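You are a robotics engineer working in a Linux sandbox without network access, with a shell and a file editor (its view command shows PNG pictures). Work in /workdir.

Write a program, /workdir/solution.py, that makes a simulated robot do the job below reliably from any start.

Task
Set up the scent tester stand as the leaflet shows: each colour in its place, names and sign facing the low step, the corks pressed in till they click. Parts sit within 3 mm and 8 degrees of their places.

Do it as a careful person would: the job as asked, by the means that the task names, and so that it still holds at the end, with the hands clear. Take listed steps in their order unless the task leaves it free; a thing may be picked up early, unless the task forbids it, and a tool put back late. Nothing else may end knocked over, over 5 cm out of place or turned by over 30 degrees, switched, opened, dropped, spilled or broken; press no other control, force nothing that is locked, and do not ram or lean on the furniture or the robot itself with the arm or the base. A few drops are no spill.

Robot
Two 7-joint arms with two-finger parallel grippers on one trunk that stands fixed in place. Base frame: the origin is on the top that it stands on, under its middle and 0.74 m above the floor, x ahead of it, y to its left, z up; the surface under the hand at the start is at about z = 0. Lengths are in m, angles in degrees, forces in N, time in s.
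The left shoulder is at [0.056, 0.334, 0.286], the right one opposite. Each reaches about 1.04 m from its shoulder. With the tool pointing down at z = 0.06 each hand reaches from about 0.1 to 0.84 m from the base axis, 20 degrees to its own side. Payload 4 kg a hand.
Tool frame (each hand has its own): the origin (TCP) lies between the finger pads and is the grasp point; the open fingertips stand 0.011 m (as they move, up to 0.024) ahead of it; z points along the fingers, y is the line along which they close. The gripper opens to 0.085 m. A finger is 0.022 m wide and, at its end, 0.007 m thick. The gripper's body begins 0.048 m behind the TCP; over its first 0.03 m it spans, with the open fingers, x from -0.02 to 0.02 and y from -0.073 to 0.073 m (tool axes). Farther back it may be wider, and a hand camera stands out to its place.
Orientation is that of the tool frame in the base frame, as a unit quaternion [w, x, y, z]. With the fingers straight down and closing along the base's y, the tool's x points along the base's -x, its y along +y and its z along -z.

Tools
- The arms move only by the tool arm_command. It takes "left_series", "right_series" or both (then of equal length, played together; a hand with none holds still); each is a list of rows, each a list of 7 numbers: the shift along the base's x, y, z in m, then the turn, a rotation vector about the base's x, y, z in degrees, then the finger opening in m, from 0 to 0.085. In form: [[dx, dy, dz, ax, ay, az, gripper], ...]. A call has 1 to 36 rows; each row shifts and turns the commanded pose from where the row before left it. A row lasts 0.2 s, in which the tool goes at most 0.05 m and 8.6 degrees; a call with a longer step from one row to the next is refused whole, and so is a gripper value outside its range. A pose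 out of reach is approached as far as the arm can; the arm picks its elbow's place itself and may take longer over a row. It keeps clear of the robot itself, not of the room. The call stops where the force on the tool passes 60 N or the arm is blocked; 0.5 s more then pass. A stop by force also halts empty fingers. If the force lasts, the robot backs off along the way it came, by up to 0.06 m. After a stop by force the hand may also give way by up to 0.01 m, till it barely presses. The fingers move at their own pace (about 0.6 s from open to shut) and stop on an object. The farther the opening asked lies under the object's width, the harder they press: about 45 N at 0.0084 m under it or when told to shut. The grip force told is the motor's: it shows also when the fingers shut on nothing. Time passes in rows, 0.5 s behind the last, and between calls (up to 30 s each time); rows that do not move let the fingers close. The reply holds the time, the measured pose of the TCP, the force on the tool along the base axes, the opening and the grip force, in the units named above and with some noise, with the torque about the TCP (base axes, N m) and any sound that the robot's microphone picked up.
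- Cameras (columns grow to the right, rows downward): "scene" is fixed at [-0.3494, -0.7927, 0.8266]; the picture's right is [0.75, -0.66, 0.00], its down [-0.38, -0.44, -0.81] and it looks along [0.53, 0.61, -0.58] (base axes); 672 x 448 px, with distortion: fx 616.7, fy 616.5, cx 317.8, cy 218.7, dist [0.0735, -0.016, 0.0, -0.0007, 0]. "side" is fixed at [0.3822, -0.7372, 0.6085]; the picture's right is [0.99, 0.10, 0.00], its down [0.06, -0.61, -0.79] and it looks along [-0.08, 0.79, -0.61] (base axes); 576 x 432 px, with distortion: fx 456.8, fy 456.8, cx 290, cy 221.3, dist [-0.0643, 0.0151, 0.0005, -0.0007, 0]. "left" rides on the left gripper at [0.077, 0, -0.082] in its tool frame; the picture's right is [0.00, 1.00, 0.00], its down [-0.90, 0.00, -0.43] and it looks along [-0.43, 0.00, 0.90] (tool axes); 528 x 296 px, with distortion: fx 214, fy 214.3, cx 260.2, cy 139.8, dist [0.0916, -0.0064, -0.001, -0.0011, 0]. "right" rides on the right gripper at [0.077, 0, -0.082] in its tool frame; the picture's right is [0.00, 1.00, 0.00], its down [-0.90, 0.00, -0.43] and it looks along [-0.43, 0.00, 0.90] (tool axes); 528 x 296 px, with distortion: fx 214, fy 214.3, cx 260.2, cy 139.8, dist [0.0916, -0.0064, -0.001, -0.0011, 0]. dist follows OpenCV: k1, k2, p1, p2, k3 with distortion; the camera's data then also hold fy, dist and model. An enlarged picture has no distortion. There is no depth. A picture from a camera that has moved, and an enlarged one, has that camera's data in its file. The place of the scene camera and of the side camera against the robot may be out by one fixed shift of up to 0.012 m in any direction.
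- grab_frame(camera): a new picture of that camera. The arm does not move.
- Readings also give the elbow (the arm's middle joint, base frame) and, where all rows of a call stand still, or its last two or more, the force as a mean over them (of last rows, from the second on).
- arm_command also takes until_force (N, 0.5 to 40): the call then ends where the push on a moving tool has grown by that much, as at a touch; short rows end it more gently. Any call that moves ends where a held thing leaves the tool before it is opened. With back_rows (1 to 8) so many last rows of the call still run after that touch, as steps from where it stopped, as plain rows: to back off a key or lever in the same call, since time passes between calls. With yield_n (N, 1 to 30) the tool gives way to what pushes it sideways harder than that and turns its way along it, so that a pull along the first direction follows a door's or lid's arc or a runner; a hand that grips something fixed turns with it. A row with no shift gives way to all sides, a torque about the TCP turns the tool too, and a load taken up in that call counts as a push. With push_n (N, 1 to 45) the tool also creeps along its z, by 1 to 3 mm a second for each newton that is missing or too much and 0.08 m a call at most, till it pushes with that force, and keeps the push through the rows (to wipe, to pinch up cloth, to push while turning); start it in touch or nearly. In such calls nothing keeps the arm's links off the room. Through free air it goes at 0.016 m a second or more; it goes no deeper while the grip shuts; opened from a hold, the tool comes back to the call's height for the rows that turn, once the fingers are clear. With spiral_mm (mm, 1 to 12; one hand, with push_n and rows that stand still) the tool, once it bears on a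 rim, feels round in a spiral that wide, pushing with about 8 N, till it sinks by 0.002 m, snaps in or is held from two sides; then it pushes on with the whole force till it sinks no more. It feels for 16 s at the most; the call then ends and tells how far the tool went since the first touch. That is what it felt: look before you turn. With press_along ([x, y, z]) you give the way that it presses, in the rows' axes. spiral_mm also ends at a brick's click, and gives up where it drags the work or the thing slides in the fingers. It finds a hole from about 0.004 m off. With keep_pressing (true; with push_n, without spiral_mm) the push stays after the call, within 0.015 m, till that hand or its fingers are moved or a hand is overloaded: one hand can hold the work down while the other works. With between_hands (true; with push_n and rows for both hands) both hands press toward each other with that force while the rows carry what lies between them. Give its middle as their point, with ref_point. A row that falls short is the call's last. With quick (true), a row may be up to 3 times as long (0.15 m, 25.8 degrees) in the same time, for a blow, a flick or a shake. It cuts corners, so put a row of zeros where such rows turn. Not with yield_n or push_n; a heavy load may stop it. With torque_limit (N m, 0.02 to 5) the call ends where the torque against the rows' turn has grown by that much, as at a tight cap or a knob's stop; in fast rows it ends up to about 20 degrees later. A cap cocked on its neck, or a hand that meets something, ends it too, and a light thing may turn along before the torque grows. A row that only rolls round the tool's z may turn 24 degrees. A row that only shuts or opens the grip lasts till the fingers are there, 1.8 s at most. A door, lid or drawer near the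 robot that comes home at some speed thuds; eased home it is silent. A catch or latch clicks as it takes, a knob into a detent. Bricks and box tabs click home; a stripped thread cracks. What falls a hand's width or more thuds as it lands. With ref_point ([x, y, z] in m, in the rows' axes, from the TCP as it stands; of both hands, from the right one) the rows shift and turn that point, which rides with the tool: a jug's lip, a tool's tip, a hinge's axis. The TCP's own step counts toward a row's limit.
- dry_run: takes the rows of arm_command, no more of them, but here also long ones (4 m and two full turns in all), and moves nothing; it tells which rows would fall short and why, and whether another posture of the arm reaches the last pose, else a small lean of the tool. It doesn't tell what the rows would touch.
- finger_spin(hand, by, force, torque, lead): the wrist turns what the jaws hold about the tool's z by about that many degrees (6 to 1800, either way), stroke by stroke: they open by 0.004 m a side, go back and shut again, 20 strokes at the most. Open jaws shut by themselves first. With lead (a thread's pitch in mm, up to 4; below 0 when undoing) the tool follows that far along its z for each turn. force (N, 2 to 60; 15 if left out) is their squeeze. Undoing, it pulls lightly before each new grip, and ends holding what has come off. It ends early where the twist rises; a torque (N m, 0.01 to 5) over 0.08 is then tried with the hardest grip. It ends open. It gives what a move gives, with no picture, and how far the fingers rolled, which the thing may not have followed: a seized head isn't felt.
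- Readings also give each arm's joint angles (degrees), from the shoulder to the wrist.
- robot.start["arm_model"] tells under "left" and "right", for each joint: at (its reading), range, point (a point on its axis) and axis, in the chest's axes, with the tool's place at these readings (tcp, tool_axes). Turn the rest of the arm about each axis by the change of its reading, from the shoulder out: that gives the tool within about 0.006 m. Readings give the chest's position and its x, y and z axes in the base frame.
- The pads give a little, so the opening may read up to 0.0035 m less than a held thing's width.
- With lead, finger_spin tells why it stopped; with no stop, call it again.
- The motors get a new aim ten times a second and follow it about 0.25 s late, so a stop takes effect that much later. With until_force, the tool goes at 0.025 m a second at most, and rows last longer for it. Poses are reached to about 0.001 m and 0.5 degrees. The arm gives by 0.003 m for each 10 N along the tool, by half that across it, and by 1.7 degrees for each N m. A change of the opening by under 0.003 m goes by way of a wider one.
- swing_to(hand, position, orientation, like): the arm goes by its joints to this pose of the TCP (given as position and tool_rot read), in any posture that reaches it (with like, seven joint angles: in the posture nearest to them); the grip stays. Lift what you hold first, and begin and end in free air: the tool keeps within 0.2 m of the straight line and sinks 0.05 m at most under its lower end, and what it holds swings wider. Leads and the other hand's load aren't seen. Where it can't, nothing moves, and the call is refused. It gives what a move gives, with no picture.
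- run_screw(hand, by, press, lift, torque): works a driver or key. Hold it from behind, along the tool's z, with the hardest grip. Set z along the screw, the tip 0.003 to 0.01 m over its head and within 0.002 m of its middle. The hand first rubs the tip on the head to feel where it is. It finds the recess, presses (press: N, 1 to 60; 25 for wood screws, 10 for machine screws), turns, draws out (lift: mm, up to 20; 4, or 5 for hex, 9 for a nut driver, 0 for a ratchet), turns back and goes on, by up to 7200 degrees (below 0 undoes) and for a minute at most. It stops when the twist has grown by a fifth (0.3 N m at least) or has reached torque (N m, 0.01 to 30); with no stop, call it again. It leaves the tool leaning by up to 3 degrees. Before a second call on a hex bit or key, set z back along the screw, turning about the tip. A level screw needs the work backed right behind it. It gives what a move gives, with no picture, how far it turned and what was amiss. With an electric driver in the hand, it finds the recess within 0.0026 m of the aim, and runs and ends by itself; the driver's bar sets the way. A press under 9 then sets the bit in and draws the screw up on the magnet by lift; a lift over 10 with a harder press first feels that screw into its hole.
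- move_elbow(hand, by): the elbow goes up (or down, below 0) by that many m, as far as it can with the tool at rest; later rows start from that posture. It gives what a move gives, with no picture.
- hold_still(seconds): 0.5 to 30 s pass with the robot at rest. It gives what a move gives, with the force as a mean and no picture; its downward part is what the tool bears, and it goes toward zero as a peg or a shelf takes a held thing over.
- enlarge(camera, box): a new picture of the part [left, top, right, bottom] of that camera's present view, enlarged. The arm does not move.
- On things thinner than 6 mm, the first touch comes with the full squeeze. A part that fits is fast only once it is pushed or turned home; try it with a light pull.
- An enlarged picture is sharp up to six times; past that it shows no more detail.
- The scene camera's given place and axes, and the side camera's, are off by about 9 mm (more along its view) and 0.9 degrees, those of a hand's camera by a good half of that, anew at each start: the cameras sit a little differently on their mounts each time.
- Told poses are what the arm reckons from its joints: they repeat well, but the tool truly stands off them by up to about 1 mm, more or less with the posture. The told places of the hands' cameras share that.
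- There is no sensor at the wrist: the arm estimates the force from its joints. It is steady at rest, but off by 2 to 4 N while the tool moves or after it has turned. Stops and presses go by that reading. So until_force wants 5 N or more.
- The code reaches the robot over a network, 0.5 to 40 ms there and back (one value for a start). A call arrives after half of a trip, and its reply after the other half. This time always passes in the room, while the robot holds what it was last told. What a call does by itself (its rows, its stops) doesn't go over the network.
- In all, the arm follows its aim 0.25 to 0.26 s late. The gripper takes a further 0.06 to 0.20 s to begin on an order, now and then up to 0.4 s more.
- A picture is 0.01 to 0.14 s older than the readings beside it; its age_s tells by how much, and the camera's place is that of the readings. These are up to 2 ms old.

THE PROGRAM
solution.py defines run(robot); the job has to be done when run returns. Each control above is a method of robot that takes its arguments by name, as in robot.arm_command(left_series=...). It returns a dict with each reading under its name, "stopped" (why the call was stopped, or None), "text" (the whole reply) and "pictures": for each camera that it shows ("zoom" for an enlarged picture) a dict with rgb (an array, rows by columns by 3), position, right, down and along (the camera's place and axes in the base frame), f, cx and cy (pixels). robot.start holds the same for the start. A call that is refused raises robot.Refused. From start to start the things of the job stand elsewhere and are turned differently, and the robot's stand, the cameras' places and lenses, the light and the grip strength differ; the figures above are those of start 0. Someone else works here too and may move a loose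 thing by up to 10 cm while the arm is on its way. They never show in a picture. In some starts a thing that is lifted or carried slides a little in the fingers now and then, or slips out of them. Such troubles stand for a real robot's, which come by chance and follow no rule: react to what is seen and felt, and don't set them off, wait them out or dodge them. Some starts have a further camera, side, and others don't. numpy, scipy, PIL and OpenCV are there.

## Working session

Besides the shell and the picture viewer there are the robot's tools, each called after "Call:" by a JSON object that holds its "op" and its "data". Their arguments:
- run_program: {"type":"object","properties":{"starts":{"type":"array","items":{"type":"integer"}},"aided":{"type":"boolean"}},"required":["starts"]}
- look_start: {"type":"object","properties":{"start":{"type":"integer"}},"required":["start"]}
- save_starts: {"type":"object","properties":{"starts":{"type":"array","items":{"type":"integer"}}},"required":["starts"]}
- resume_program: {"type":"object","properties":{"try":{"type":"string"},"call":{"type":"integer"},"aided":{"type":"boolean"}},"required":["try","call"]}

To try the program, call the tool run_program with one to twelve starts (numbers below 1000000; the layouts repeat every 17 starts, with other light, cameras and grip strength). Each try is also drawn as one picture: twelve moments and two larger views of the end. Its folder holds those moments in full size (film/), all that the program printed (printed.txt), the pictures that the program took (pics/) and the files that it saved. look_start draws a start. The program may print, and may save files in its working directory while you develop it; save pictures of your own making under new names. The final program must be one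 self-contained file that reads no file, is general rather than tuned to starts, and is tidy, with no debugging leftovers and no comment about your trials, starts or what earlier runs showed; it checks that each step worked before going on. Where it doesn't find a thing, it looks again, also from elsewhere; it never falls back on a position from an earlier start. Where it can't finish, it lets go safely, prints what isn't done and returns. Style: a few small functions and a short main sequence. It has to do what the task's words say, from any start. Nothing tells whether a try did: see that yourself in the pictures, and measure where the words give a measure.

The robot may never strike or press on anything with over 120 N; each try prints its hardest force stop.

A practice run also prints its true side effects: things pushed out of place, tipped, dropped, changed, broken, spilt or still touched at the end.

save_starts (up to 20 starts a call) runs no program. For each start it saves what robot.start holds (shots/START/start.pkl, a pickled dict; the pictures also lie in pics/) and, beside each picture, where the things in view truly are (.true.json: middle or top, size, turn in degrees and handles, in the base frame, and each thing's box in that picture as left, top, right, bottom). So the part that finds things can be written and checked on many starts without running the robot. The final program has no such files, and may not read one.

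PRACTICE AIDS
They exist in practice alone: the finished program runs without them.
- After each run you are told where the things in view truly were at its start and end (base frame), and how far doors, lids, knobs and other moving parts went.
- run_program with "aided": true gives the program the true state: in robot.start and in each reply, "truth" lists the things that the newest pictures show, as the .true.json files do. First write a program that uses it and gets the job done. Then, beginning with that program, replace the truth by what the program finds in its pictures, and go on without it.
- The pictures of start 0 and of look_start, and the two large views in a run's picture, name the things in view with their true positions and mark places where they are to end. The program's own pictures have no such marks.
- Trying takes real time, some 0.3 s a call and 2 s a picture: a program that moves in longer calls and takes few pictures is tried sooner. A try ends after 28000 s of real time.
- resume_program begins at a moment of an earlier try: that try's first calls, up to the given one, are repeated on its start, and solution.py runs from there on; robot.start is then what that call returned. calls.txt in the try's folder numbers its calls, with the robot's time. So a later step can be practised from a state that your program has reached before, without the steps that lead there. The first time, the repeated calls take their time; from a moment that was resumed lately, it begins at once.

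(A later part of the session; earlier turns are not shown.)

```bash
cd /workdir && cat src/a_head.py src/d_bench.py
```

```text
"""Sets up the scent tester stand as its leaflet shows. Lengths are in m, angles in degrees.

A pose is a 4 x 4 matrix. A part's own frame lies in its middle, with z up; that of the block
and of the rack lies on the table. The writing on a plate, and the block's low step, face -y.
"""
import contextlib
import functools
import itertools
import re
from collections import namedtuple
from dataclasses import dataclass

import cv2
import numpy as np
from numpy.linalg import inv, norm
from scipy import fft, ndimage
from scipy.optimize import least_squares, linear_sum_assignment
from scipy.spatial.distance import cdist
from scipy.spatial.transform import Rotation

# ---------------------------------------------------------------- geometry

UP = np.array([0.0, 0.0, 1.0])
Shape = namedtuple('Shape', 'length width height round')
Solid = namedtuple('Solid', 'pose shape')


def shift(x=0.0, y=0.0, z=0.0):
    pose = np.eye(4)
    pose[:3, 3] = x, y, z
    return pose


def turn(x=0.0, y=0.0, z=0.0):
    pose = np.eye(4)
    pose[:3, :3] = cv2.Rodrigues(np.radians([x, y, z], dtype=float))[0]
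    return pose


def nudge(steps):
    """Changes of pose, each given as three shifts in mm and a rotation vector."""
    steps = np.asarray(steps, float)
    poses = np.zeros(steps.shape[:-1] + (4, 4))
    poses[..., :3, :3] = Rotation.from_rotvec(steps[..., 3:], degrees=True).as_matrix()
    poses[..., :3, 3], poses[..., 3, 3] = steps[..., :3] / 1000, 1
    return poses


def raised(pose, dz):
    return shift(z=dz) @ pose


def apply(pose, points):
    return np.asarray(points) @ pose[:3, :3].T + pose[:3, 3]


def wrap(angle):
    return (angle + 180) % 360 - 180


def heading(vector):
    return np.degrees(np.arctan2(vector[1], vector[0]))


def angle(a, b):
    return np.degrees(np.arccos(np.clip(a[:3] @ b[:3], -1, 1)))


def gap(a, b):
    return norm(a[:3, 3] - b[:3, 3])


def corners(xs, ys, zs):
    return np.array(list(itertools.product(xs, ys, zs)), float)


def standing(base, length, width, height, is_round=False):
    return Solid(base @ shift(z=height / 2), Shape(length, width, height, is_round))


def hull(solid):
    """Points that span a box or a cylinder."""
    half = np.array(solid.shape[:3]) / 2
    if solid.shape.round:
        return apply(solid.pose, np.vstack([ring(1.035 * half[0], z, count=12)[:, 0] for z in (-half[2], half[2])]))
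    return apply(solid.pose, corners(*zip(-half, half)))


def distances(points, solids, most=0.03):
    """Each point's distance to the nearest of the solids, up to `most`; below 0 inside one."""
    least = np.full(len(points), most, float)
    middles, sizes = np.reshape([(pose[:3, 3], shape[:3]) for pose, shape in solids], (-1, 2, 3)).swapaxes(0, 1)
    near = cdist(middles, points) < most + norm(sizes, axis=1, keepdims=True) / 2
    for k in np.flatnonzero(near.any(axis=1)):
        out = np.abs(solids[k].pose[:3, :3].T @ (points[near[k]] - middles[k]).T)
        if solids[k].shape.round:
            out[0], out[1] = np.hypot(out[0], out[1]), 0
        out -= sizes[k, :, None] / 2
        least[near[k]] = np.minimum(least[near[k]], norm(np.maximum(out, 0), axis=0) + np.minimum(out.max(axis=0), 0))
    return least


# ---------------------------------------------------------------- edge models


def edges(points, along, faces=(UP, UP), rim=0, smooth=0, inward=-0.15):
    """An edge model. For each point it holds the place, the edge's direction, the normals of the two faces
    that meet there, a step into the part's colour, and whether it lies on a hole's rim or a smooth wall."""
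    return np.stack(np.broadcast_arrays(points, along, *faces, points * inward, (rim, smooth, 0.0)), axis=1)


def ring(radius, z, x=0.0, y=0.0, count=32, slopes=(90, 90), **options):
    a = (np.arange(count) + 0.5) * 2 * np.pi / count
    out = np.column_stack([np.cos(a), np.sin(a), 0 * a])
    faces = [np.cos(slope) * out + np.sin(slope) * UP for slope in np.radians(slopes)]
    return edges(radius * out + (x, y, z), np.cross(UP, out), faces, **options)


def line(a, b, spacing=0.01, **options):
    way = np.subtract(b, a)
    shares = np.linspace(0, 1, max(3, round(norm(way) / spacing) + 1))[1:-1, None]
    return edges(a + shares * way, way / norm(way), **options)


def rectangle(width, depth, z, x=0.0, y=0.0, spacing=0.005, rim=0):
    ends = [(x + i * width / 2, y + j * depth / 2, z) for i, j in ((1, -1), (1, 1), (-1, 1), (-1, -1))]
    return np.vstack([line(ends[k - 1], ends[k], spacing, rim=rim) for k in range(4)])


def placed(pose, model):
    moved = model.copy()
    moved[:, :5] = (model[:, :5].reshape(-1, 3) @ pose[:3, :3].T).reshape(-1, 5, 3)
    moved[:, 0] += pose[:3, 3]
    return moved


def visible(model, eyes):
    """Which edge points show from each eye, given in the model's frame."""
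    one, other = (eyes @ model[:, k].T > np.sum(model[:, 0] * model[:, k], axis=1) for k in (2, 3))
    return np.where(model[:, 5, 1] > 0, one ^ other, one | other)


def part_edges(kind, spacing):
    half = np.array(SHAPES[kind][:3]) / 2
    if not SHAPES[kind].round:
        return np.vstack([line((a + b - along) * half, (a + b + along) * half,
                               spacing / (1 + 1.5 * along[1]), faces=(a, b))
                          for along, u, v in (np.roll(np.eye(3), k, axis=0) for k in range(3))
                          for a, b in itertools.product((u, -u), (v, -v))])
    count = round(2 * np.pi * half[0] / spacing)
    (radius, top, _), (_, bottom, _) = RINGS[kind][:2]
    wall = line((radius, 0, bottom), (radius, 0, top), spacing, smooth=1,
                faces=[turn(z=side * 180 / count)[:3, 0] for side in (1, -1)])
    return np.vstack([ring(r, z, count=count, slopes=slopes, inward=-0.15 if r > 0.75 * radius else (0.2, 0.2, -0.03))
                      for r, z, slopes in RINGS[kind]]
                     + [placed(turn(z=360 * k / count), wall) for k in range(count)])


# ---------------------------------------------------------------- the kit

SHAPES = {'plaque': Shape(0.044, 0.005, 0.034, False), 'sign': Shape(0.150, 0.005, 0.090, False),
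          'jar': Shape(0.038, 0.038, 0.038, True), 'cork': Shape(0.032, 0.032, 0.019, True),
          'shaker': Shape(0.044, 0.044, 0.048, True)}
# A round part's edges, the wall's two ends first: radius, height and the slopes of the faces' normals.
RINGS = {'jar': [(0.019, 0.0188, (90, 0)), (0.0188, -0.0178, (-90, 0)), (0.0133, 0.019, (90, 90))],
         'cork': [(0.016, 0.0085, (45, 0)), (0.016, -0.0025, (-90, 0)), (0.015, 0.0095, (90, 90)),
                  (0.0125, -0.0095, (-90, -35))],
         'shaker': [(0.022, 0.0202, (90, 0)), (0.022, -0.0234, (-90, 0)), (0.019, 0.024, (90, 90))]}
FINE = {kind: part_edges(kind, 0.002) for kind in SHAPES}
COARSE = {kind: part_edges(kind, 0.012 if kind == 'sign' else 0.006) for kind in SHAPES}
# The ranges of each colour's hue, vividness and brightness, with the table's colour as white.
# A second range is the colour as an overexposed picture shows it.
COLOURS = {'red': [((-12, 13), (0.35, 1), (0, 2))], 'green': [((82, 145), (0.25, 1), (0, 2))],
           'blue': [((205, 250), (0.22, 1), (0, 2))], 'purple': [((265, 338), (0.25, 1), (0, 2))],
           'yellow': [((39, 64), (0.53, 1), (0, 2)), ((52, 74), (0.27, 1), (1, 2))],
           'tan': [((23, 40), (0.3, 0.57), (0, 2)), ((35, 55), (0.25, 0.48), (1, 2))],
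           'black': [((0, 360), (0, 0.26), (0, 0.45))], 'white': [((0, 360), (0, 0.2), (0.7, 2))]}
HIGH, LOW, HOLE, PLUG = 0.046, 0.022, 0.010, 0.007
# The leaflet's plan, in the block's frame: x, the jar's y, the plaque's y and the step's height.
PLAN = {'red': (-0.093, 0.043, 0.003, HIGH), 'blue': (-0.031, 0.043, 0.003, HIGH),
        'green': (0.031, 0.043, 0.003, HIGH), 'yellow': (0.093, 0.043, 0.003, HIGH),
        'black': (-0.078, -0.041, -0.081, LOW), 'purple': (0.078, -0.041, -0.081, LOW)}
SIGN_Y, SHAKER_Y = 0.081, -0.047


def resting(kind, x, y, z):
    return shift(x, y, z + SHAPES[kind].height / 2)


# Each part's seat on the block, in the order of the leaflet's steps.
SEATS = {**{('plaque', colour): resting('plaque', x, y, z - HOLE) for colour, (x, _, y, z) in PLAN.items()},
         **{('jar', colour): resting('jar', x, y, z - HOLE) for colour, (x, y, _, z) in PLAN.items()},
         **{('cork', colour): resting('cork', x, y, z - HOLE + SHAPES['jar'].height - PLUG)
            for colour, (x, y, _, z) in PLAN.items()},
         ('sign', None): resting('sign', 0, SIGN_Y, HIGH - HOLE),
         ('shaker', None): resting('shaker', 0, SHAKER_Y, LOW - HOLE)}
RACK_SLOTS = [resting('plaque', x, y, 0.006) for y in (-0.055, 0.0) for x in (0.06, 0.0, -0.06)]
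RACK_SIGN = resting('sign', 0, 0.055, 0.006)

BLOCK_SOLIDS = [standing(shift(), 0.256, 0.188, LOW), standing(shift(y=0.042), 0.256, 0.104, HIGH)]
RACK_SOLIDS = [standing(shift(), 0.188, 0.143, 0.018)]
# The leaflet, the next kit's leaflet, the wall behind them and the wall on the left.
LEAFLET_SOLIDS = [standing(shift(x) @ turn(x=-30) @ shift(y=0.085), 0.42, 0.17, 0.3) for x in (0, 0.76)] + [
    standing(shift(y=0.285), 2, 0.2, 1), standing(shift(-0.69), 0.2, 2, 1)]

BLOCK_EDGES = np.vstack(
    [ring(0.0196, z, x, y, 24, rim=1) for x, y, _, z in PLAN.values()]
    + [rectangle(0.0452, 0.0059, z, x, y, rim=1) for x, _, y, z in PLAN.values()]
    + [ring(0.0226, LOW, 0, SHAKER_Y, 24, rim=1), rectangle(0.1512, 0.0059, HIGH, 0, SIGN_Y, 0.008, rim=1),
       rectangle(0.256, 0.104, HIGH, 0, 0.042, 0.01), line((-0.128, -0.094, LOW), (0.128, -0.094, LOW))]
    + [line((x, -0.094, LOW), (x, -0.01, LOW)) for x in (-0.128, 0.128)])
RACK_EDGES = np.vstack(
    [rectangle(0.188, 0.143, 0.018), rectangle(0.1512, 0.0059, 0.018, 0, 0.055, 0.008, rim=1)]
    + [rectangle(0.0452, 0.0059, 0.018, *slot[:2, 3], rim=1) for slot in RACK_SLOTS])
FULL_RACK_EDGES = np.vstack(
    [rectangle(0.188, 0.143, 0.018, spacing=0.01), placed(RACK_SIGN, rectangle(0.15, 0.005, 0.045, spacing=0.01))]
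    + [placed(slot, rectangle(0.044, 0.005, 0.017, spacing=0.008)) for slot in RACK_SLOTS])
LEAFLET_LINES = placed(shift(z=0.002) @ turn(x=-30), np.vstack([line((a, 0, z), (b, 0, z)) for a, b, z in (
    (-0.21, 0.21, 0), (0.057, 0.196, 0.0125), (0.057, 0.196, 0.114), (-0.2, 0.2, 0.138))]))
LEAFLET_EDGES = np.vstack([LEAFLET_LINES] + [line((x, 0, 0.002), (x, 0.15, 0.262)) for x in (-0.21, 0.21)])


@dataclass(eq=False)
class Part:
    """A part of the kit. A lost one's pose tells only where to look first; an unread one's print
    has not been seen since it fell. `failed` holds the plans that did not work on it."""
    kind: str
    colour: str
    pose: np.ndarray
    lost: bool = False
    unread: bool = False
    done: bool = False
    failed: tuple = ()

    @property
    def shape(self):
        return SHAPES[self.kind]

    @property
    def solid(self):
        return Solid(self.pose, self.shape)


@dataclass(eq=False)
class Fixture:
    """The block, the rack or the leaflet, with its edges and its solids in its own frame."""
    edges: np.ndarray
    own_solids: list
    pose: np.ndarray = None
    lost: bool = False

    @property
    def solids(self):
        return [] if self.pose is None else [Solid(self.pose @ pose, shape) for pose, shape in self.own_solids]

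    def bears(self, pose):
        return distances(np.array([[*pose[:2, 3], 0.01]]), self.solids)[0] < 0


class Trouble(Exception):
    """A step did not work."""

# ---------------------------------------------------------------- grips and ways

HOVER, PAD, NEAR, MOST_TILT = 0.06, 0.011, 0.05, 58
# How far from the top the fingers reach down a part: as a rule, and where there is little room.
GRIP_DEPTHS = {'plaque': (0.018, 0.012), 'sign': (0.035, 0.022), 'jar': (0.022, 0.014), 'cork': (0.0105, 0.007),
               'shaker': (0.026, 0.016)}
LEANS = (0, 12, 22, 35, 45, 55, 70, 90, 110, 125, 135, 145, 160, 180)
Grip = namedtuple('Grip', 'cost pose width opening')
# A plan whose grip has no width drags the part instead of carrying it.
Plan = namedtuple('Plan', 'cost part arm grip pick goal')


def grip_on(kind, axes, lean, depth, cost):
    """A grip that closes along the y of these axes, and comes from their z, leaning about y."""
    across, width, height = np.abs(axes[:3, :3].T @ SHAPES[kind][:3])
    sin, cos = np.sin(np.radians(lean)), np.cos(np.radians(lean))
    aside = np.sign(lean % 180 and lean) * ((depth - across / 2) * sin ** 2 if width < 0.01 else
                                            min(PAD * abs(sin), across / 2 - PAD * abs(cos) - 0.001))
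    level = (height / 2 - min(depth, height - 0.001) + PAD * abs(sin)) * (1 if abs(lean) <= 90 else -1)
    pose = axes @ shift(aside, 0, level) @ DOWN @ turn(y=lean) @ shift(z=-fingertip(width))
    return Grip(cost, pose, width, width + (0.011 if width > 0.01 else 0.024 if kind == 'sign' else 0.007))


def grips(kind):
    """Yields the grips on a part, the usual ones first."""
    usual, shallow = GRIP_DEPTHS[kind]
    for lean in (sign * lean for lean in LEANS for sign in (1, -1)[:1 + bool(lean % 180)]):
        depths = [(usual, 0), (shallow, 2)] if abs(lean) < 30 else [(0.037, 0), (usual, 2 + abs(lean) // 30)]
        for (depth, cost), yaw in itertools.product(depths, (0,) if SHAPES[kind].round else (0, 180)):
            yield grip_on(kind, turn(z=yaw), lean, depth, cost)
    if SHAPES[kind].round:
        yield from (grip_on(kind, turn(x=x), 0, depth, 6) for x in (90, -90) for depth in (0.027, 0.016))
    elif kind == 'plaque':
        for axes, lean, yaw in itertools.product((turn(), turn(y=90)), (45, 35, 135, 145, 90), (90, -90)):
            yield from (grip_on(kind, axes @ turn(z=yaw), sign * lean, depth, cost)
                        for sign in (1, -1) for depth, cost in ((0.028, 6), (0.0205, 8)))


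def fingertips(part):
    """The nearly shut fingertips set on top of a part, as a grip in an upright frame at its middle."""
    axis = np.abs(part.pose[2, :3]).argmax()
    return Grip(0, shift(z=part.shape[axis] / 2 / abs(part.pose[2, axis]) + fingertip(0.004)) @ DOWN, 0, 0.004)


def tilt(tool):
    return angle(tool[:, 2], -UP)


def hover(tool, height=HOVER):
    """The pose from which the hand looks at a part, and comes down on it."""
    return tool @ shift(z=height / tool[2, 2])


def clearance(poses, body, solids):
    return min(distances(apply(pose, body), solids).min() for pose in poses)


def steps_along(route, step):
    """Joint angles along a route, no farther apart than the step."""
    return [joints for a, b in itertools.pairwise(route)
            for joints in np.linspace(a, b, 2 + int(np.abs((b - a) / step).max()))[1:]]


def least_above(values, bound):
    """The least of the values; None, and at once, if one is not above the bound."""
    least = np.inf
    for value in values:
        if value <= bound:
            return None
        least = min(least, value)
    return least


def crowding(poses, hand, solids):
    """The cost of the hand having little room at these poses."""
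    room = clearance(poses, hand, solids)
    return 1000 * max(0, 0.006 - room) + 20000 * max(0, -room) if room > -0.0015 else np.inf


def tool_pose(arm, kind, pose, grip, solids, bound=np.inf):
    """The cost and the pose of the tool that holds a part at this pose, upright and with room round
    it if it can be. The pose is None where the cost would pass the bound."""
    hand, best, roll = hand_points(grip.opening), (bound, None), arm.read('joint angles')[6]
    for spin in range(0, 360, 15) if SHAPES[kind].round else (0,):
        tool = pose @ turn(z=spin) @ grip.pose
        cost = tilt(tool) / 6
        if tilt(tool) > MOST_TILT or cost >= best[0] or apply(tool, hand)[:, 2].min() < -0.0005:
            continue
        ends = hover(tool), raised(tool, HOVER)
        joints = [arm.joints_at(end) for end in (tool, *ends)]
        if any(q is None for q in joints):
            continue
        cost += abs(joints[0][6] - roll) / 200 + max(0, abs(joints[0][6]) - 150) / 20
        if cost < best[0] and cost + crowding([tool], hand, solids) < best[0]:
            cost += crowding(np.vstack([np.linspace(tool, end, 4) for end in ends]), hand, solids)
            if cost < best[0] and clearance([tool], hand_points(grip.width), solids) > -0.001:
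                best = cost, tool
    return best


class Bench:
    """What is known of the table and all on it, and the ways of the arms over it."""

    def __init__(self, robot):
        self.heard, self.parts = [], []
        self.arms = [Arm(robot, name, self.heard) for name in SIDES]
        self.block, self.rack = Fixture(BLOCK_EDGES, BLOCK_SOLIDS), Fixture(RACK_EDGES, RACK_SOLIDS)
        self.leaflet = Fixture(LEAFLET_EDGES, LEAFLET_SOLIDS)
        self.arm = self.held = self.grip = None

    @property
    def clicked(self):
        return self.heard[-1:] == ['snap']

    def known(self, but=None):
        return [part for part in self.parts if not part.lost and part not in (but, self.held)]

    def solids(self, but=None):
        return (ROBOT_SOLIDS + self.block.solids + self.rack.solids + self.leaflet.solids
                + [part.solid for part in self.known(but)])

    def parts_on(self, fixture):
        return [part for part in self.known() if fixture.bears(part.pose)]

    def place(self, fixture, pose):
        """Notes a new pose of the block or the rack, and of all that stands on it. Returns the change."""
        change = pose @ inv(fixture.pose)
        for part in self.parts_on(fixture):
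            part.pose = change @ part.pose
        fixture.pose, fixture.lost = pose, False
        return change

    def look(self, points=None, at=None):
        """A view from the working hand, with what the other parts hide marked."""
        solids = [part.solid for part in self.known(but=at)]
        if self.held not in (None, at):
            solids.append(Solid(self.arm.pose @ inv(self.grip.pose), self.held.shape))
        return self.arm.look(points).hide(map(hull, solids))

    def body(self):
        """Points of the working hand and of what it holds, in the tool's frame."""
        if self.held is None:
            return hand_points(self.arm.opening)
        return np.vstack([hand_points(self.grip.width), hull(Solid(inv(self.grip.pose), self.held.shape))])

    def use(self, arm):
        """Parks the working arm, high and out of the way, and brings this one."""
        if arm is not self.arm:
            if self.arm is not None:
                self.travel(self.arm.ready)
                self.arm.swing(PARKED)
            self.arm = arm
            if arm is not None:
                arm.swing(arm.joints_at(arm.ready))

    def travel(self, goal):
        """Swings the working arm to the pose, by the simplest way that keeps well clear of everything."""
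        arm, body, solids = self.arm, self.body(), self.solids() + [TABLE]
        start, end = arm.read('joint angles'), arm.joints_at(goal)
        if end is None:
            raise Trouble('a pose is out of reach')
        ends = [(pose, clearance([pose], body, solids) - 0.002) for pose in map(arm.pose_at, (start, end))]

        def margin(pose):
            """The room at a pose, less what is wanted there: that is less near the ends of the way."""
            room, wanted = clearance([pose], body, solids), min(room + gap(pose, at) / 5 for at, room in ends)
            return room - min(wanted, 0.025) if room > min(wanted, 0.001) else -np.inf

        best = -np.inf, None
        for tried, route in enumerate(arm.routes(start, end)):
            margins = map(margin, map(arm.pose_at, steps_along(route, (3, 3, 5, 3, 5, 5, 10))))
            this = least_above(margins, best[0] + 0.001)
            best = best if this is None else (this, route)
            if best[0] >= -0.00005 * tried:
                break
        note('  travel margin', round(best[0], 4), [round(e[1], 4) for e in ends], best[1] and len(best[1])) if best[0] < -0.003 or min(e[1] for e in ends) < 0 else 0
        if best[1] is None:
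            raise Trouble('there is no free way')
        for joints in steps_along(best[1], (60, 60, 360, 360, 70, 70, 360)):
            arm.swing(joints)

    def free_spots(self):
        """A few of the roomiest spots on the table, as (x, y)."""
        spots = corners(np.arange(0.14, 0.48, 0.04), np.arange(-0.36, 0.45, 0.04), (0.02,))
        room = distances(spots, self.solids(), most=0.07) + RANDOM.uniform(0, 0.02, len(spots))
        return spots[np.argsort(-room)[:5], :2]

    def standing_places(self, part):
        """Free places where a part can stand for a while: on the table or, for a plate, in a slot."""
        if part.shape.round:
            return [resting(part.kind, x, y, 0) for x, y in self.free_spots()]
        slots = [self.rack.pose @ slot for slot in (RACK_SLOTS if part.kind == 'plaque' else [RACK_SIGN])]
        slots.append(self.block.pose @ resting(part.kind, 0, SIGN_Y, HIGH - HOLE))
        others = [other.solid for other in self.known()]
        slots = [slot for slot in slots if distances(apply(slot, FINE[part.kind][:, 0]), others).min() > 0.005]
        sideways = shift(z=(part.shape.length - part.shape.height) / 2) @ turn(y=90)
        return [slot @ turn(z=yaw) @ way for way in (turn(), sideways) for slot in slots for yaw in (0, 180)]

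    def resting_places(self, part):
        """Free places, each with a cost, where a part can be set down to be gripped anew."""
        lying = [shift(x, y, part.shape.width / 2) @ turn(z=yaw) @ turn(x=roll) for x, y in self.free_spots()
                 for yaw in range(0, 360, 90) for roll in (-90, 90)[:2 - part.shape.round] if part.kind != 'sign']
        return [(20, pose) for pose in self.standing_places(part)] + [(45, pose) for pose in lying]

    def carry(self, part, start, goal, bound=np.inf):
        """The plan, cheaper than the bound, that takes the part from one pose to another in one grip."""
        best, solids = Plan(bound, part, None, None, None, goal), self.solids(but=part)
        for grip, arm in itertools.product(grips(part.kind), self.arms):
            cost = grip.cost + 2 * (arm is not self.arm) + sum(
                3 + 5 * np.allclose(old.grip.pose, grip.pose) for old in part.failed if old.arm is arm)
            pick_cost, pick = tool_pose(arm, part.kind, start, grip, solids, best.cost - cost)
            if pick is not None:
                put_cost, put = tool_pose(arm, part.kind, goal, grip, solids, best.cost - cost - pick_cost)
                best = best if put is None else Plan(cost + pick_cost + put_cost, part, arm, grip, pick, goal)
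        return best

    def open_ways(self, part):
        """Yields the shifts by which a part can slide freely to where it has more room, the best first."""
        solids, points = self.solids(but=part), apply(part.pose, FINE[part.kind][:, 0])

        def room(way):
            return distances(points + way, solids, most=0.06).min()

        ways = [turn(z=yaw)[:3, 0] * far for yaw in range(0, 360, 15) for far in (0.025, 0.05, 0.09)]
        for way in sorted(ways, key=lambda way: norm(way) / 8 - room(way)):
            (x, y, _), rooms = part.pose[:3, 3] + way, [room(way * share) for share in np.linspace(0, 1, 12)]
            is_free = min(rooms) > np.clip(rooms[0], -0.003, 0.003) - 0.001
            if is_free and rooms[-1] > rooms[0] + 0.004 and 0.1 < x < 0.6 and abs(y) < 0.5:
                yield way

    def drag(self, part):
        """The plan that drags the part out into the open, or None."""
        solids, grip = self.solids(but=part), fingertips(part)
        for way, arm, yaw in itertools.product(self.open_ways(part), self.arms, range(0, 360, 30)):
            tool = shift(*part.pose[:3, 3]) @ turn(z=yaw) @ grip.pose
            tools = [raised(step, dz) for step in np.linspace(tool, shift(*way) @ tool, 8) for dz in (0, HOVER)]
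            reaches = all(arm.joints_at(step) is not None for step in tools)
            if reaches and crowding(tools, hand_points(grip.opening), solids) < 4:
                return Plan(0, part, arm, grip, tool, shift(*way) @ part.pose)
        return None

    def make_room(self, part, seat):
        """The plan that takes a neighbour of the part out of the way, the sign last of all; or None.
        A jar stays if it is corked or about to be."""
        def away(pose, shape):
            return distances(apply(part.pose, FINE[part.kind][:, 0]), [Solid(pose, shape)], most=1).min()

        corks = [seat] + [other.pose for other in self.parts if other.kind == 'cork' and other.done]
        for other in sorted(self.known(but=part), key=lambda other: (other.kind == 'sign', away(*other.solid))):
            if away(*other.solid) < NEAR and all(gap(other.pose, cork) > 0.025 for cork in corks):
                own = [self.block.pose @ SEATS[other.kind, other.colour]] if other.kind == part.kind != 'cork' else []
                for place in own + self.standing_places(other):
                    if away(place, other.shape) > NEAR and (plan := self.carry(other, other.pose, place, 30)).arm:
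                        return plan
        return None

    def plan(self, part, seat):
        """The move that takes the part to its seat, or else the first of the moves that lead there."""
        best, places = self.carry(part, part.pose, seat), self.resting_places(part)
        for extra, place in places:
            if extra < best.cost and (first := self.carry(part, part.pose, place, best.cost - extra)).arm:
                bound = min(80, best.cost - extra)
                cost = extra + first.cost + min(more + self.carry(part, place, goal, bound - more).cost
                                                for more, goal in [(0, seat)] + places if more < min(extra, bound))
                best = first._replace(cost=cost) if cost < best.cost else best
        if best.arm is None or len(part.failed) > 3 or clearance(
                [best.pick], hand_points(best.grip.opening), self.solids(but=part)) < 0:
            best = self.drag(part) or self.make_room(part, seat) or best
        if best.arm is None:
            raise Trouble('no hand can get at it')
        note('  plan', *([] if best.part is part else ['ROOM', best.part.colour, best.part.kind]), best.arm.name, round(best.cost, 1), 'grip', six(best.grip.pose), 'w', round(best.grip.width, 3), 'tilt', round(tilt(best.pick)), 'goal', 'seat' if best.goal is seat else six(best.goal))
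        return best
```

```bash
cd /workdir && cat src/c_arm.py src/e_find.py
```

```text
# ---------------------------------------------------------------- the arms

UPPER_ARM, FOREARM, WRIST = 0.4208, 0.3144, 0.3095
SIDES = {'left': 1, 'right': -1}
JOINT_LOW = np.array([-175, -126, -175, 2, -175, -117, -175])
JOINT_HIGH = np.array([175, 126, 175, 145, 175, 117, 175])
PARKED = np.array([0, -15, 0, 60, 0, 85, 0])
DOWN = turn(x=180)
WAYPOINTS = (0.3, 0.1), (0.33, 0.3)
# The table with the air just over it, which a travelling hand keeps out of.
TABLE = standing(shift(z=-0.1), 3, 3, 0.13)
# The arms' feet and the post between them, each with some room round it.
POST = standing(shift(z=0.1) @ turn(y=-15), 0.064, 0.064, 0.8, True)
ROBOT_SOLIDS = [standing(shift(0.06, 0.33 * side), 0.116, 0.116, 0.36, True) for side in SIDES.values()] + [
    POST, standing(shift(), 0.116, 0.116, 0.09, True), standing(shift(-0.018, 0, 0.07), 0.21, 0.07, 0.05)]


def fingertip(opening):
    """How far the fingertips stand ahead of the TCP."""
    return np.sqrt(0.057 ** 2 - (opening / 2 - 0.006) ** 2) - 0.0328


def finger_solids(opening):
    """The tip, the pad and the linkage of each finger, each as eight corners in the tool's frame."""
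    inner, tip, solids = opening / 2, fingertip(opening), []
    for side in (1, -1):
        solids += [corners((-0.011, 0.011), (side * inner, side * (inner + thick)), (tip - front, tip - back))
                   for thick, front, back in ((0.007, 0, 0.006), (0.013, 0.006, 0.047))]
        joint = corners((-0.019, 0.019), (side * inner, side * (inner + 0.031)), (tip - 0.047,))
        root = corners((-0.019, 0.019), (side * 0.005, side * (0.062 + 0.18 * opening)), (-0.062 - 0.3 * opening,))
        solids.append(np.vstack([joint, root]))
    return solids


def lattice(solid, spacing):
    """Points spread through a solid that is given by eight corners."""
    points = solid.reshape(2, 2, 2, 3)
    for axis in range(3):
        near, far = np.moveaxis(points, axis, 0)
        points = np.linspace(near, far, 2 + int(np.abs(far - near).max() / spacing), axis=axis)
    return points.reshape(-1, 3)


HAND_BODY = np.vstack(
    [lattice(corners(*box), 0.013) for box in (((-0.055, 0.1), (-0.02, 0.02), (-0.078, -0.117)),
                                               ((0.04, 0.083), (-0.047, 0.047), (-0.133, -0.175)))]
    + [ring(0.04 if z > -0.13 else 0.048 if z > -0.25 else 0.06, z, count=20)[:, 0]
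       for z in np.arange(-0.085, -0.38, -0.012)])


@functools.cache
def hand_points(opening):
    return np.vstack([HAND_BODY, *map(lattice, finger_solids(opening), (0.008, 0.007, 0.014) * 2)])


def euler_zyz(pose, near):
    """Angles about z, y and z that give the pose's turn, the first within 90 of `near`."""
    first, second = heading(pose[:, 2]), np.degrees(np.arccos(np.clip(pose[2, 2], -1, 1)))
    if abs(wrap(first - near)) > 90:
        first, second = wrap(first + 180), -second
    return [first, second, heading((turn(y=-second) @ turn(z=-first) @ pose)[:, 0])]


def upright(x, y, z, yaw):
    return shift(x, y, z) @ turn(z=yaw) @ DOWN


class Arm:
    """One arm with its gripper and camera. `aim` is the pose that it was last sent to."""

    def __init__(self, robot, name, heard):
        self.robot, self.name, self.side, self.heard = robot, name, SIDES[name], heard
        self.shoulder = shift(0.06, 0.33 * self.side, 0.2858)
        self.ready = upright(0.35, 0.3 * self.side, 0.34, 0)
        other_shoulder = shift(y=-0.66 * self.side) @ self.shoulder
        self.parked_other = standing(other_shoulder @ turn(y=PARKED[1]), 0.09, 0.09, UPPER_ARM, True)
        self.signs = np.array([-self.side, 1, self.side, 1, self.side, 1, self.side])
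        self.mount, self.white, self.picture = np.zeros(6), None, None
        self.opening, self.reading = 0.085, robot.start
        self.aim = self.pose

    def call(self, control, **arguments):
        """Works a control of the robot; returns why it was stopped, or None."""
        try:
            self.reading = getattr(self.robot, control)(**arguments)
        except self.robot.Refused as refusal:
            raise Trouble(f'{control} was refused: {refusal}') from refusal
        self.heard += re.findall(r'snap|pop', str(self.reading.get('heard')))
        if self.opening == 0 and self.read('width') < 0.002:
            raise Trouble('the fingers are empty')
        return self.reading['stopped']

    def read(self, what):
        return np.array(self.reading[f'{self.name}_{what}'])

    @property
    def pose(self):
        pose = shift(*self.read('position'))
        pose[:3, :3] = Rotation.from_quat(self.read('tool_rot'), scalar_first=True).as_matrix()
        return pose

    def pose_at(self, joints):
        q = joints * self.signs
        return (self.shoulder @ turn(z=q[0]) @ turn(y=q[1]) @ turn(z=q[2]) @ shift(z=UPPER_ARM) @ turn(y=q[3])
                @ shift(z=FOREARM) @ turn(z=q[4]) @ turn(y=q[5]) @ turn(z=q[6] + 180) @ shift(z=WRIST))

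    def joints_at(self, pose):
        """Elbow-up joint angles for the pose; None if one would be at its limit or the forearm too near the robot."""
        wrist = apply(pose, (0, 0, -WRIST)) - self.shoulder[:3, 3]
        far = norm(wrist)
        if not 0.2 < far < UPPER_ARM + FOREARM - 0.008:
            return None
        bend, rise, slope = np.degrees(np.arccos([
            (far ** 2 - UPPER_ARM ** 2 - FOREARM ** 2) / (2 * UPPER_ARM * FOREARM),
            (far ** 2 + UPPER_ARM ** 2 - FOREARM ** 2) / (2 * UPPER_ARM * far), wrist[2] / far]))
        upper_arm = turn(z=heading(wrist)) @ turn(y=slope - rise)
        forearm = apply(self.shoulder, np.linspace(UPPER_ARM * upper_arm[:3, 2], wrist, 8))
        if wrist[0] < 0.05 and distances(forearm, [POST, self.parked_other], most=1).min() < 0.058:
            return None
        hand = (upper_arm @ turn(y=bend)).T @ pose @ turn(z=180)
        joints = np.array([heading(wrist), slope - rise, 0, bend] + euler_zyz(hand, 0)) * self.signs
        return joints if np.all((joints > JOINT_LOW + 3) & (joints < JOINT_HIGH - 3)) else None

    def routes(self, start, end):
        """Yields ways from one set of joint angles to another: the lowest and shortest first, then random detours."""
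        def lifted(joints, dz):
            return self.joints_at(raised(self.pose_at(joints), dz)) if dz else joints

        lifts = sorted(itertools.product((0, 0.04, 0.09, 0.16), repeat=2), key=sum)
        for k, (up, down) in enumerate(lifts * 12):
            first, last = lifted(start, up), lifted(end, down)
            if first is None or last is None:
                continue
            middle, height = (first + last) / 2, max(self.pose_at(q)[2, 3] for q in (first, last))
            if k < len(lifts):
                spots = [self.joints_at(upright(x, y * self.side, height + 0.02, 0)) for x, y in WAYPOINTS]
                detours = [[], [lifted(middle, 0.05)]] + [[np.append(q[:6], middle[6])] for q in spots if q is not None]
            else:
                detours = [[lifted(q, 0.01)] for q in RANDOM.normal(middle, (25, 15, 0, 25, 40, 40, 40), (4, 7))]
            for between in detours:
                if all(joints is not None for joints in between):
                    yield [start] + [first] * bool(up) + between + [last] * bool(down) + [end]

    def swing(self, joints):
        pose = self.pose_at(joints)
        quaternion = Rotation.from_matrix(pose[:3, :3]).as_quat(scalar_first=True)
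        stopped = self.call('swing_to', hand=self.name, position=pose[:3, 3].tolist(),
                            orientation=quaternion.tolist(), like=joints.tolist())
        self.aim = self.pose if stopped else pose
        if stopped:
            raise Trouble('the arm met something')

    def play(self, rows, **options):
        return self.call('arm_command', **{f'{self.name}_series': [[*row, self.opening] for row in rows]}, **options)

    def move(self, pose, step=0.015, **options):
        """Goes straight toward the pose; returns why it was stopped, or None."""
        way = pose[:3, 3] - self.aim[:3, 3]
        twist = Rotation.from_matrix(pose[:3, :3] @ self.aim[:3, :3].T).as_rotvec(degrees=True)
        count = int(np.clip(np.ceil(max(norm(way) / step, norm(twist) / 5)), 1, 36))
        stopped = self.play([(np.append(way, twist) / count).tolist()] * count, **options)
        short = (pose[:3, 3] - self.pose[:3, 3]) @ way / (way @ way + 1e-12) if stopped else 0
        self.aim = shift(*-short * way) @ pose
        return stopped

    def go(self, pose, **options):
        """Goes straight to the pose, through what should be free air."""
        for _ in range(2):
            stopped = self.move(pose, **options)
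            if gap(pose, self.pose) < 0.0025:
                return
            if stopped:
                raise Trouble('the hand was stopped on its way')
            self.aim = self.pose
        raise Trouble('the arm fell short')

    def grip(self, opening):
        self.opening = min(float(opening), 0.085)
        self.play([[0] * 6])

    def look(self, points=None):
        """A picture with the arm at rest: the whole one, or enlarged round the points."""
        self.call('hold_still', seconds=0.5)
        if points is None:
            picture = self.picture = self.robot.grab_frame(camera=self.name)['pictures'][self.name]
        else:
            pixels = View(self.picture, self.pose, self.mount, self.white).project(points)
            size = np.array(self.picture['rgb'].shape[1::-1])
            low, high = np.clip([pixels.min(axis=0) - 8, pixels.max(axis=0) + 8], 0, size)
            half = size / 2 * np.clip(((high - low) / size).max(), 1 / 4, 0.95)
            middle = np.clip((low + high) / 2, half, size - half)
            box = np.round([*(middle - half), *(middle + half)]).astype(int).tolist()
            picture = self.robot.enlarge(camera=self.name, box=box)['pictures']['zoom']
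        fingers = [apply(self.pose, solid) for solid in finger_solids(float(self.read('width')))]
        return View(picture, self.pose, self.mount, self.white).hide(fingers, depth=0)

# ---------------------------------------------------------------- finding things

MIDDLE = shift(0.3, 0, 0.02)
FLIPS = [turn(), turn(x=180), turn(y=180), turn(z=180)]
FACES = np.array([turn(), turn(x=180), turn(x=90), turn(x=-90), turn(y=90), turn(y=-90)])
# Where a spot lies in the tool's frame for a wide and for a close look at it.
WIDE, CLOSE = shift(-0.07, 0, 0.225), shift(-0.08, 0, 0.11)
# A patch of each part that bears writing or holes: its pose, with z outward, and its half sizes.
PRINTS = {'plaque': (shift(0, -0.0025, 0.006) @ turn(x=90), 0.015, 0.005),
          'sign': (shift(0, -0.0025, 0.018) @ turn(x=90), 0.03, 0.018), 'shaker': (shift(z=0.024), 0.012, 0.012)}
SURE, INKED = 0.3, 7


def around(pose, half):
    return pose[:3, 3] + corners((-half, half), (-half, half), (-0.02, 0.02))


def sweep(bench, x):
    """Views of the table from along the working arm's side of it."""
    views = []
    for y in (0.38, 0.22, 0.06, -0.1):
        bench.travel(upright(x, y * bench.arm.side, 0.32, -90 * bench.arm.side))
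        views.append(bench.arm.look())
    return views


def calibrate(bench):
    """Finds how the working hand's camera sits, and the block's exact pose, from views of the block."""
    arm, block, views = bench.arm, bench.block.pose, []
    outward = heading(block[:3, 3] - arm.shoulder[:3, 3])
    for yaw, aside in ((-90, 0.05), (-90, -0.05), (0, 0), (90, 0)):
        pose = upright(*block[:2, 3], 0.19, outward + yaw * arm.side) @ shift(0.025, aside)
        if arm.joints_at(pose) is not None and clearance([pose], bench.body(), bench.solids()) > 0.01:
            bench.travel(pose)
            views.append(arm.look(apply(block, BLOCK_EDGES[:, 0])))
    if len(views) < 2:
        raise Trouble('the block was not found')

    def moved(x):
        return block @ nudge([x[6], x[7], 0, 0, 0, x[8]])

    x, share = fit(lambda x: [(view.remount(x[:6]), placed(moved(x), BLOCK_EDGES)) for view in views],
                   np.array([4, 4, 6, 0.5, 0.5, 0.5, 10, 10, 3]), [20, 16, 12, 8, 6, 4, 3, 2, 2])
    note('calib', arm.name, len(views), x, round(share, 2), xyy(moved(x)))
    if share < 0.75:
        raise Trouble('the block was not found')
    arm.mount, bench.block.pose = x[:6], moved(x)


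def find_leaflet(mosaic):
    pose = mosaic.search(LEAFLET_LINES, range(-110, -69, 2))
    return fit_pose(mosaic.views, LEAFLET_EDGES, pose, (20, 5, 0, 0, 0, 2), (16, 8, 4, 2, 2))[0]


def by_colour(mosaic, models):
    """Which of the models has which of the plan's colours."""
    scores = np.reshape([[mosaic.likeness(model, colour) for colour in PLAN] for model in models], (-1, len(PLAN)))
    note('  colours', {list(PLAN)[j]: round(float(scores[i, j]), 2) for i, j in zip(*linear_sum_assignment(-scores))})
    return {list(PLAN)[j]: i for i, j in zip(*linear_sum_assignment(-scores))}


def find_plates(mosaic, rack):
    """The poses of the sign and of the plaques in the rack, as lists by kind and colour."""
    slots = [rack @ slot for slot in RACK_SLOTS]
    colours = by_colour(mosaic, [placed(slot, line((-0.02, 0, 0.009), (0.02, 0, 0.009), 0.002)) for slot in slots])
    return {('sign', None): [rack @ RACK_SIGN], **{('plaque', colour): [slots[k]] for colour, k in colours.items()}}


def find_round(mosaic, solids):
    """The poses of the round parts that stand on the table, as lists by kind and colour."""
    def tops(kind, colour=None, least=0.7):
        return [resting(kind, x, y, 0) for score, x, y in mosaic.tops(kind)
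                if score > least and distances(np.array([[x, y, 0.01]]), solids)[0] > 0.01
                and (not colour or mosaic.likeness(ring(0.006, SHAPES[kind].height, x, y), colour) > 0.4)]

    jars = tops('jar', 'white')
    colours = by_colour(mosaic, [placed(jar, ring(0.016, 0.019)) for jar in jars])
    return {('cork', 'tan'): tops('cork', 'tan'), ('shaker', None): tops('shaker', least=0.9),
            **{('jar', colour): [jars[k]] for colour, k in colours.items()}}


def survey(bench, x):
    """Finds the block, the leaflet, the rack and the parts. Parts that do not show are noted as lost."""
    views = []
    for arm in bench.arms:
        bench.use(arm)
        new = sweep(bench, x)
        arm.white = np.median([view.white for view in new], axis=0)
        if not views:
            mosaic = Mosaic(new)
            bench.block.pose, bench.leaflet.pose = mosaic.search(BLOCK_EDGES), find_leaflet(mosaic)
        calibrate(bench)
        views += [view.remount(arm.mount) for view in new]
    mosaic = Mosaic(views)
    bench.leaflet.pose = find_leaflet(mosaic)
    rack, share = fit_pose(views, FULL_RACK_EDGES, mosaic.search(FULL_RACK_EDGES), (3, 3, 0, 0, 0, 2))
    note('rack', xyy(rack), round(share, 2), 'leaflet', xyy(bench.leaflet.pose))
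    if share < 0.5:
        raise Trouble('the rack was not found')
    bench.rack.pose = rack
    found = find_plates(mosaic, rack) | find_round(mosaic, bench.solids())
    for kind, colour in SEATS:
        key = kind, 'tan' if kind == 'cork' else colour
        bench.parts.append(Part(*key, found[key].pop(0)) if found.get(key) else Part(*key, MIDDLE, lost=True))
    note('stock', [(p.kind, p.colour, *(p.pose[:2, 3] * 1000).round().astype(int).tolist(), *['LOST'] * p.lost) for p in bench.parts if p.shape.round or p.lost])


def look_round(bench, spot, place, points=None):
    """Views of a spot from four sides, as far as the nearer hand can get there."""
    if bench.arm.side * spot[1, 3] < -0.1:
        bench.use(bench.arms[int(spot[1, 3] < 0)])
    arm, views = bench.arm, []
    arm.grip(0.085)
    for yaw in (-135, -45, 45, 135):
        best = upright(*spot[:3, 3], heading((spot - arm.shoulder)[:3, 3]) + yaw) @ inv(place)
        for pose in (shift(*share * (arm.ready - best)[:3, 3]) @ best for share in np.linspace(0, 1, 16)):
            if arm.joints_at(pose) is not None and clearance([pose], bench.body(), bench.solids()) > 0.025:
                bench.travel(pose)
                views.append(bench.look(points))
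                break
    return views


def refit(bench, spot):
    """Looks where the block or the rack under a spot is exactly. Returns how it has shifted."""
    fixture = next((fixture for fixture in (bench.block, bench.rack) if fixture.bears(spot)), None)
    if fixture is None:
        return np.eye(4)
    pose, share = fit_fixture([bench.look(around(spot, 0.07))], fixture, bench.parts_on(fixture), fixture.pose)
    note('  refit', 'block' if fixture is bench.block else 'rack', six(inv(fixture.pose) @ pose)[[0, 1, 5]], round(share, 2))
    fixture.lost = share < 0.5
    if fixture.lost:
        raise Trouble('the block or the rack is not where it was')
    return bench.place(fixture, pose)


def find_fixture(bench, fixture):
    """Finds the block or the rack again."""
    views = look_round(bench, fixture.pose, WIDE)
    rough = Mosaic(views).search(fixture.edges, heading(fixture.pose[:, 0]) + np.arange(-60, 61, 3))
    pose, share = fit_fixture(views, fixture, bench.parts_on(fixture), rough)
    note('  found fixture', six(inv(fixture.pose) @ pose), round(share, 2))
    if share < 0.5:
        raise Trouble('the block or the rack was not found')
    bench.place(fixture, pose)


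def confirm(bench, part, reach):
    """Looks whether the part is about where it should be, a round one within reach (mm), and notes its pose."""
    refit(bench, part.pose)
    frame, spread = None, (reach, reach, 0, 0, 0, 0) if part.shape.round else (1.5, 1.5, 0, 0, 0, 1)
    lies = not part.shape.round and angle(part.pose[:, 2], UP) > 15
    if not part.shape.round and not lies:
        frame, spread = part.pose @ shift(z=HOLE / 2 - part.shape.height / 2), (1, 0.5, 0, 7, 0, 1)
    view = bench.look(around(part.pose, part.shape.length / 2 + 0.012), at=part)
    seen = fit_part([view], part, part.pose, spread, frame, bench.solids(but=part))
    note('  confirm', six(inv(part.pose) @ seen.pose), round(seen.mean, 2), truth_of(part, seen.pose))
    part.lost = seen.mean < (0 if lies else SURE)
    if seen.mean > SURE:
        # Of a standing plate, only the shift along its length is taken: the fingers set the rest right.
        part.pose = seen.pose if frame is None else part.pose @ shift((inv(part.pose) @ seen.pose)[0, 3])


def fallen_poses(bench, part, spot, spread, count):
    """Random poses in which a part may have come to rest round a spot, most of them on one of its faces."""
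    poses = nudge(RANDOM.uniform(-180, 180, (count, 1)) * np.eye(6)[5]) @ FACES[RANDOM.integers(6, size=count)]
    poses[::4, :3, :3] = Rotation.random(len(poses[::4]), RANDOM).as_matrix()
    poses[:, :3, 3] = RANDOM.normal(spot[:3, 3], spread, (count, 3))
    on_table = -(poses[:, 2, :3] @ hull(Solid(np.eye(4), part.shape)).T).min(axis=1)
    aloft = distances(poses[:, :3, 3] * (1, 1, 0), bench.block.solids + bench.rack.solids) < part.shape.length / 5
    poses[:, 2, 3] = np.where(aloft, np.abs(poses[:, 2, 3]) % 0.1, on_table)
    return poses[distances(poses[:, :3, 3], bench.solids()) > 0]


def levelled(pose):
    """The pose turned by the least that puts its steepest axis upright."""
    axis = pose[:3, np.abs(pose[2, :3]).argmax()]
    level = pose.copy()
    level[:3, :3] = Rotation.align_vectors(UP, axis * np.sign(axis[2]))[0].as_matrix() @ pose[:3, :3]
    return level


def lowest(part, pose):
    return hull(Solid(pose, part.shape))[:, 2].min()


def fit_at_rest(views, part, rough):
    """Fits a part near a rough pose: once level, and once askew, which counts for a little less."""
    askew = fit_part(views, part, rough, (1, 1, 1, 3, 3, 3), rough)
    pose = levelled(askew.pose @ turn(z=heading(askew.pose[2]) * part.shape.round))
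    aloft = lowest(part, pose) > 0.004
    level = fit_part(views, part, pose if aloft else raised(pose, -lowest(part, pose)), (1, 1, aloft, 0, 0, 2))
    return level, askew._replace(score=0.9 * askew.score)


def seek(bench, views, part, spot, spread, count):
    """Sightings of a part that may lie in any way round a spot, the likeliest first."""
    model, sightings = COARSE[part.kind], []
    poses = ranked(views, model, fallen_poses(bench, part, spot, spread, count), 0.003, part.colour)[0][:600]
    while len(poses) and len(sightings) < 16:
        near = norm(poses[:, :3, 3] - poses[0, :3, 3], axis=1) < 0.015
        alike = near & (np.abs(poses[:, :3, 2] @ poses[0, :3, 2]) > 0.8)
        rough = search(views, model, poses[alike][:40], (5, 5, 5, 15, 15, 15), part.colour, blur=0.002)
        for flip in FLIPS[:1 + part.shape.round]:
            sightings += fit_at_rest(views, part, rough @ flip)
        poses = poses[~alike]
    return sorted((seen for seen in sightings if lowest(part, seen.pose) > -0.003
                   and distances(seen.pose[None, :3, 3], bench.solids())[0] > 0), key=lambda seen: -seen.score)


def ink(views, kind, pose):
    """How strong the strokes are where the part's print should be; None if no view shows that."""
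    patch, half_x, half_y = PRINTS[kind]
    x, y = np.meshgrid(np.arange(-half_x, half_x, 0.0008), np.linspace(-half_y, half_y, 12))
    points, found = apply(pose @ patch, np.dstack([x, y, 0 * x])), []
    for view in views:
        seen = view.shows(points + 0.01 * (pose @ patch)[:3, 2])[:, 1:]
        if angle((view.pose - pose)[:, 3] / gap(view.pose, pose), (pose @ patch)[:, 2]) < 72 and seen.mean() > 0.5:
            found.append(norm(np.diff(view.sample(view.project(points)), axis=1), axis=2)[seen].mean())
    return max(found, default=None)


def read(views, part, pose):
    """The pose turned over as the part's print tells, or else as near as can be to how it was last."""
    poses = sorted((pose @ flip for flip in FLIPS), key=lambda other: -np.sum(other[:3, :3] * part.pose[:3, :3]))
    inks = [ink(views, part.kind, other) for other in poses]
    note('  inks', [value and round(float(value), 1) for value in inks])
    best = np.argmax([INKED if value is None else value for value in inks])
    part.unread = inks[best] is None
    return poses[best]


def examine(bench, part, spot):
    """Looks closely from all sides whether the part is at this spot, and how it lies there."""
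    part.lost = True
    views = look_round(bench, spot, CLOSE, around(spot, part.shape.length / 2 + 0.02))
    sightings = seek(bench, views, part, spot, 0.004, 20000)
    for seen in sightings[:1]: note('  close', six(seen.pose), round(seen.score), round(seen.mean, 2), 'next', [(round(s.score), round(angle(s.pose[:, 2], seen.pose[:, 2]))) for s in sightings[1:6]])
    if not sightings or sightings[0].mean < SURE:
        return
    pose = read(views, part, sightings[0].pose) if part.kind in PRINTS else sightings[0].pose
    for other in bench.known():
        other.lost = not other.done and distances(apply(pose, FINE[part.kind][:, 0]), [other.solid]).min() < -0.003
    part.pose, part.lost = pose @ turn(z=(heading(pose[2]) + 90) * part.shape.round), False
    note('  settled', six(part.pose), 'unread' * part.unread, truth_of(part, part.pose))


def locate(bench, part):
    """Searches for a lost part: round where it was last, then all over the table."""
    tried = []
    for x, y in [part.pose[:2, 3], *itertools.product((0.15, 0.45), (-0.35, 0, 0.35)), (0.62, -0.35)]:
        spot = shift(x, y, 0.02)
        sightings = seek(bench, look_round(bench, spot, WIDE), part, spot, 0.09, 300000)
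        for rough in sightings:
            is_new = all(gap(rough.pose, old) > 0.015 for old in tried)
            if is_new and rough.mean > SURE / 2 and rough.score > sightings[0].score / 2:
                note('  rough', six(rough.pose), round(rough.score), round(rough.mean, 2), truth_of(part, rough.pose))
                examine(bench, part, rough.pose)
                if not part.lost:
                    return
                tried.append(rough.pose)
    raise Trouble('a part was not found')
```

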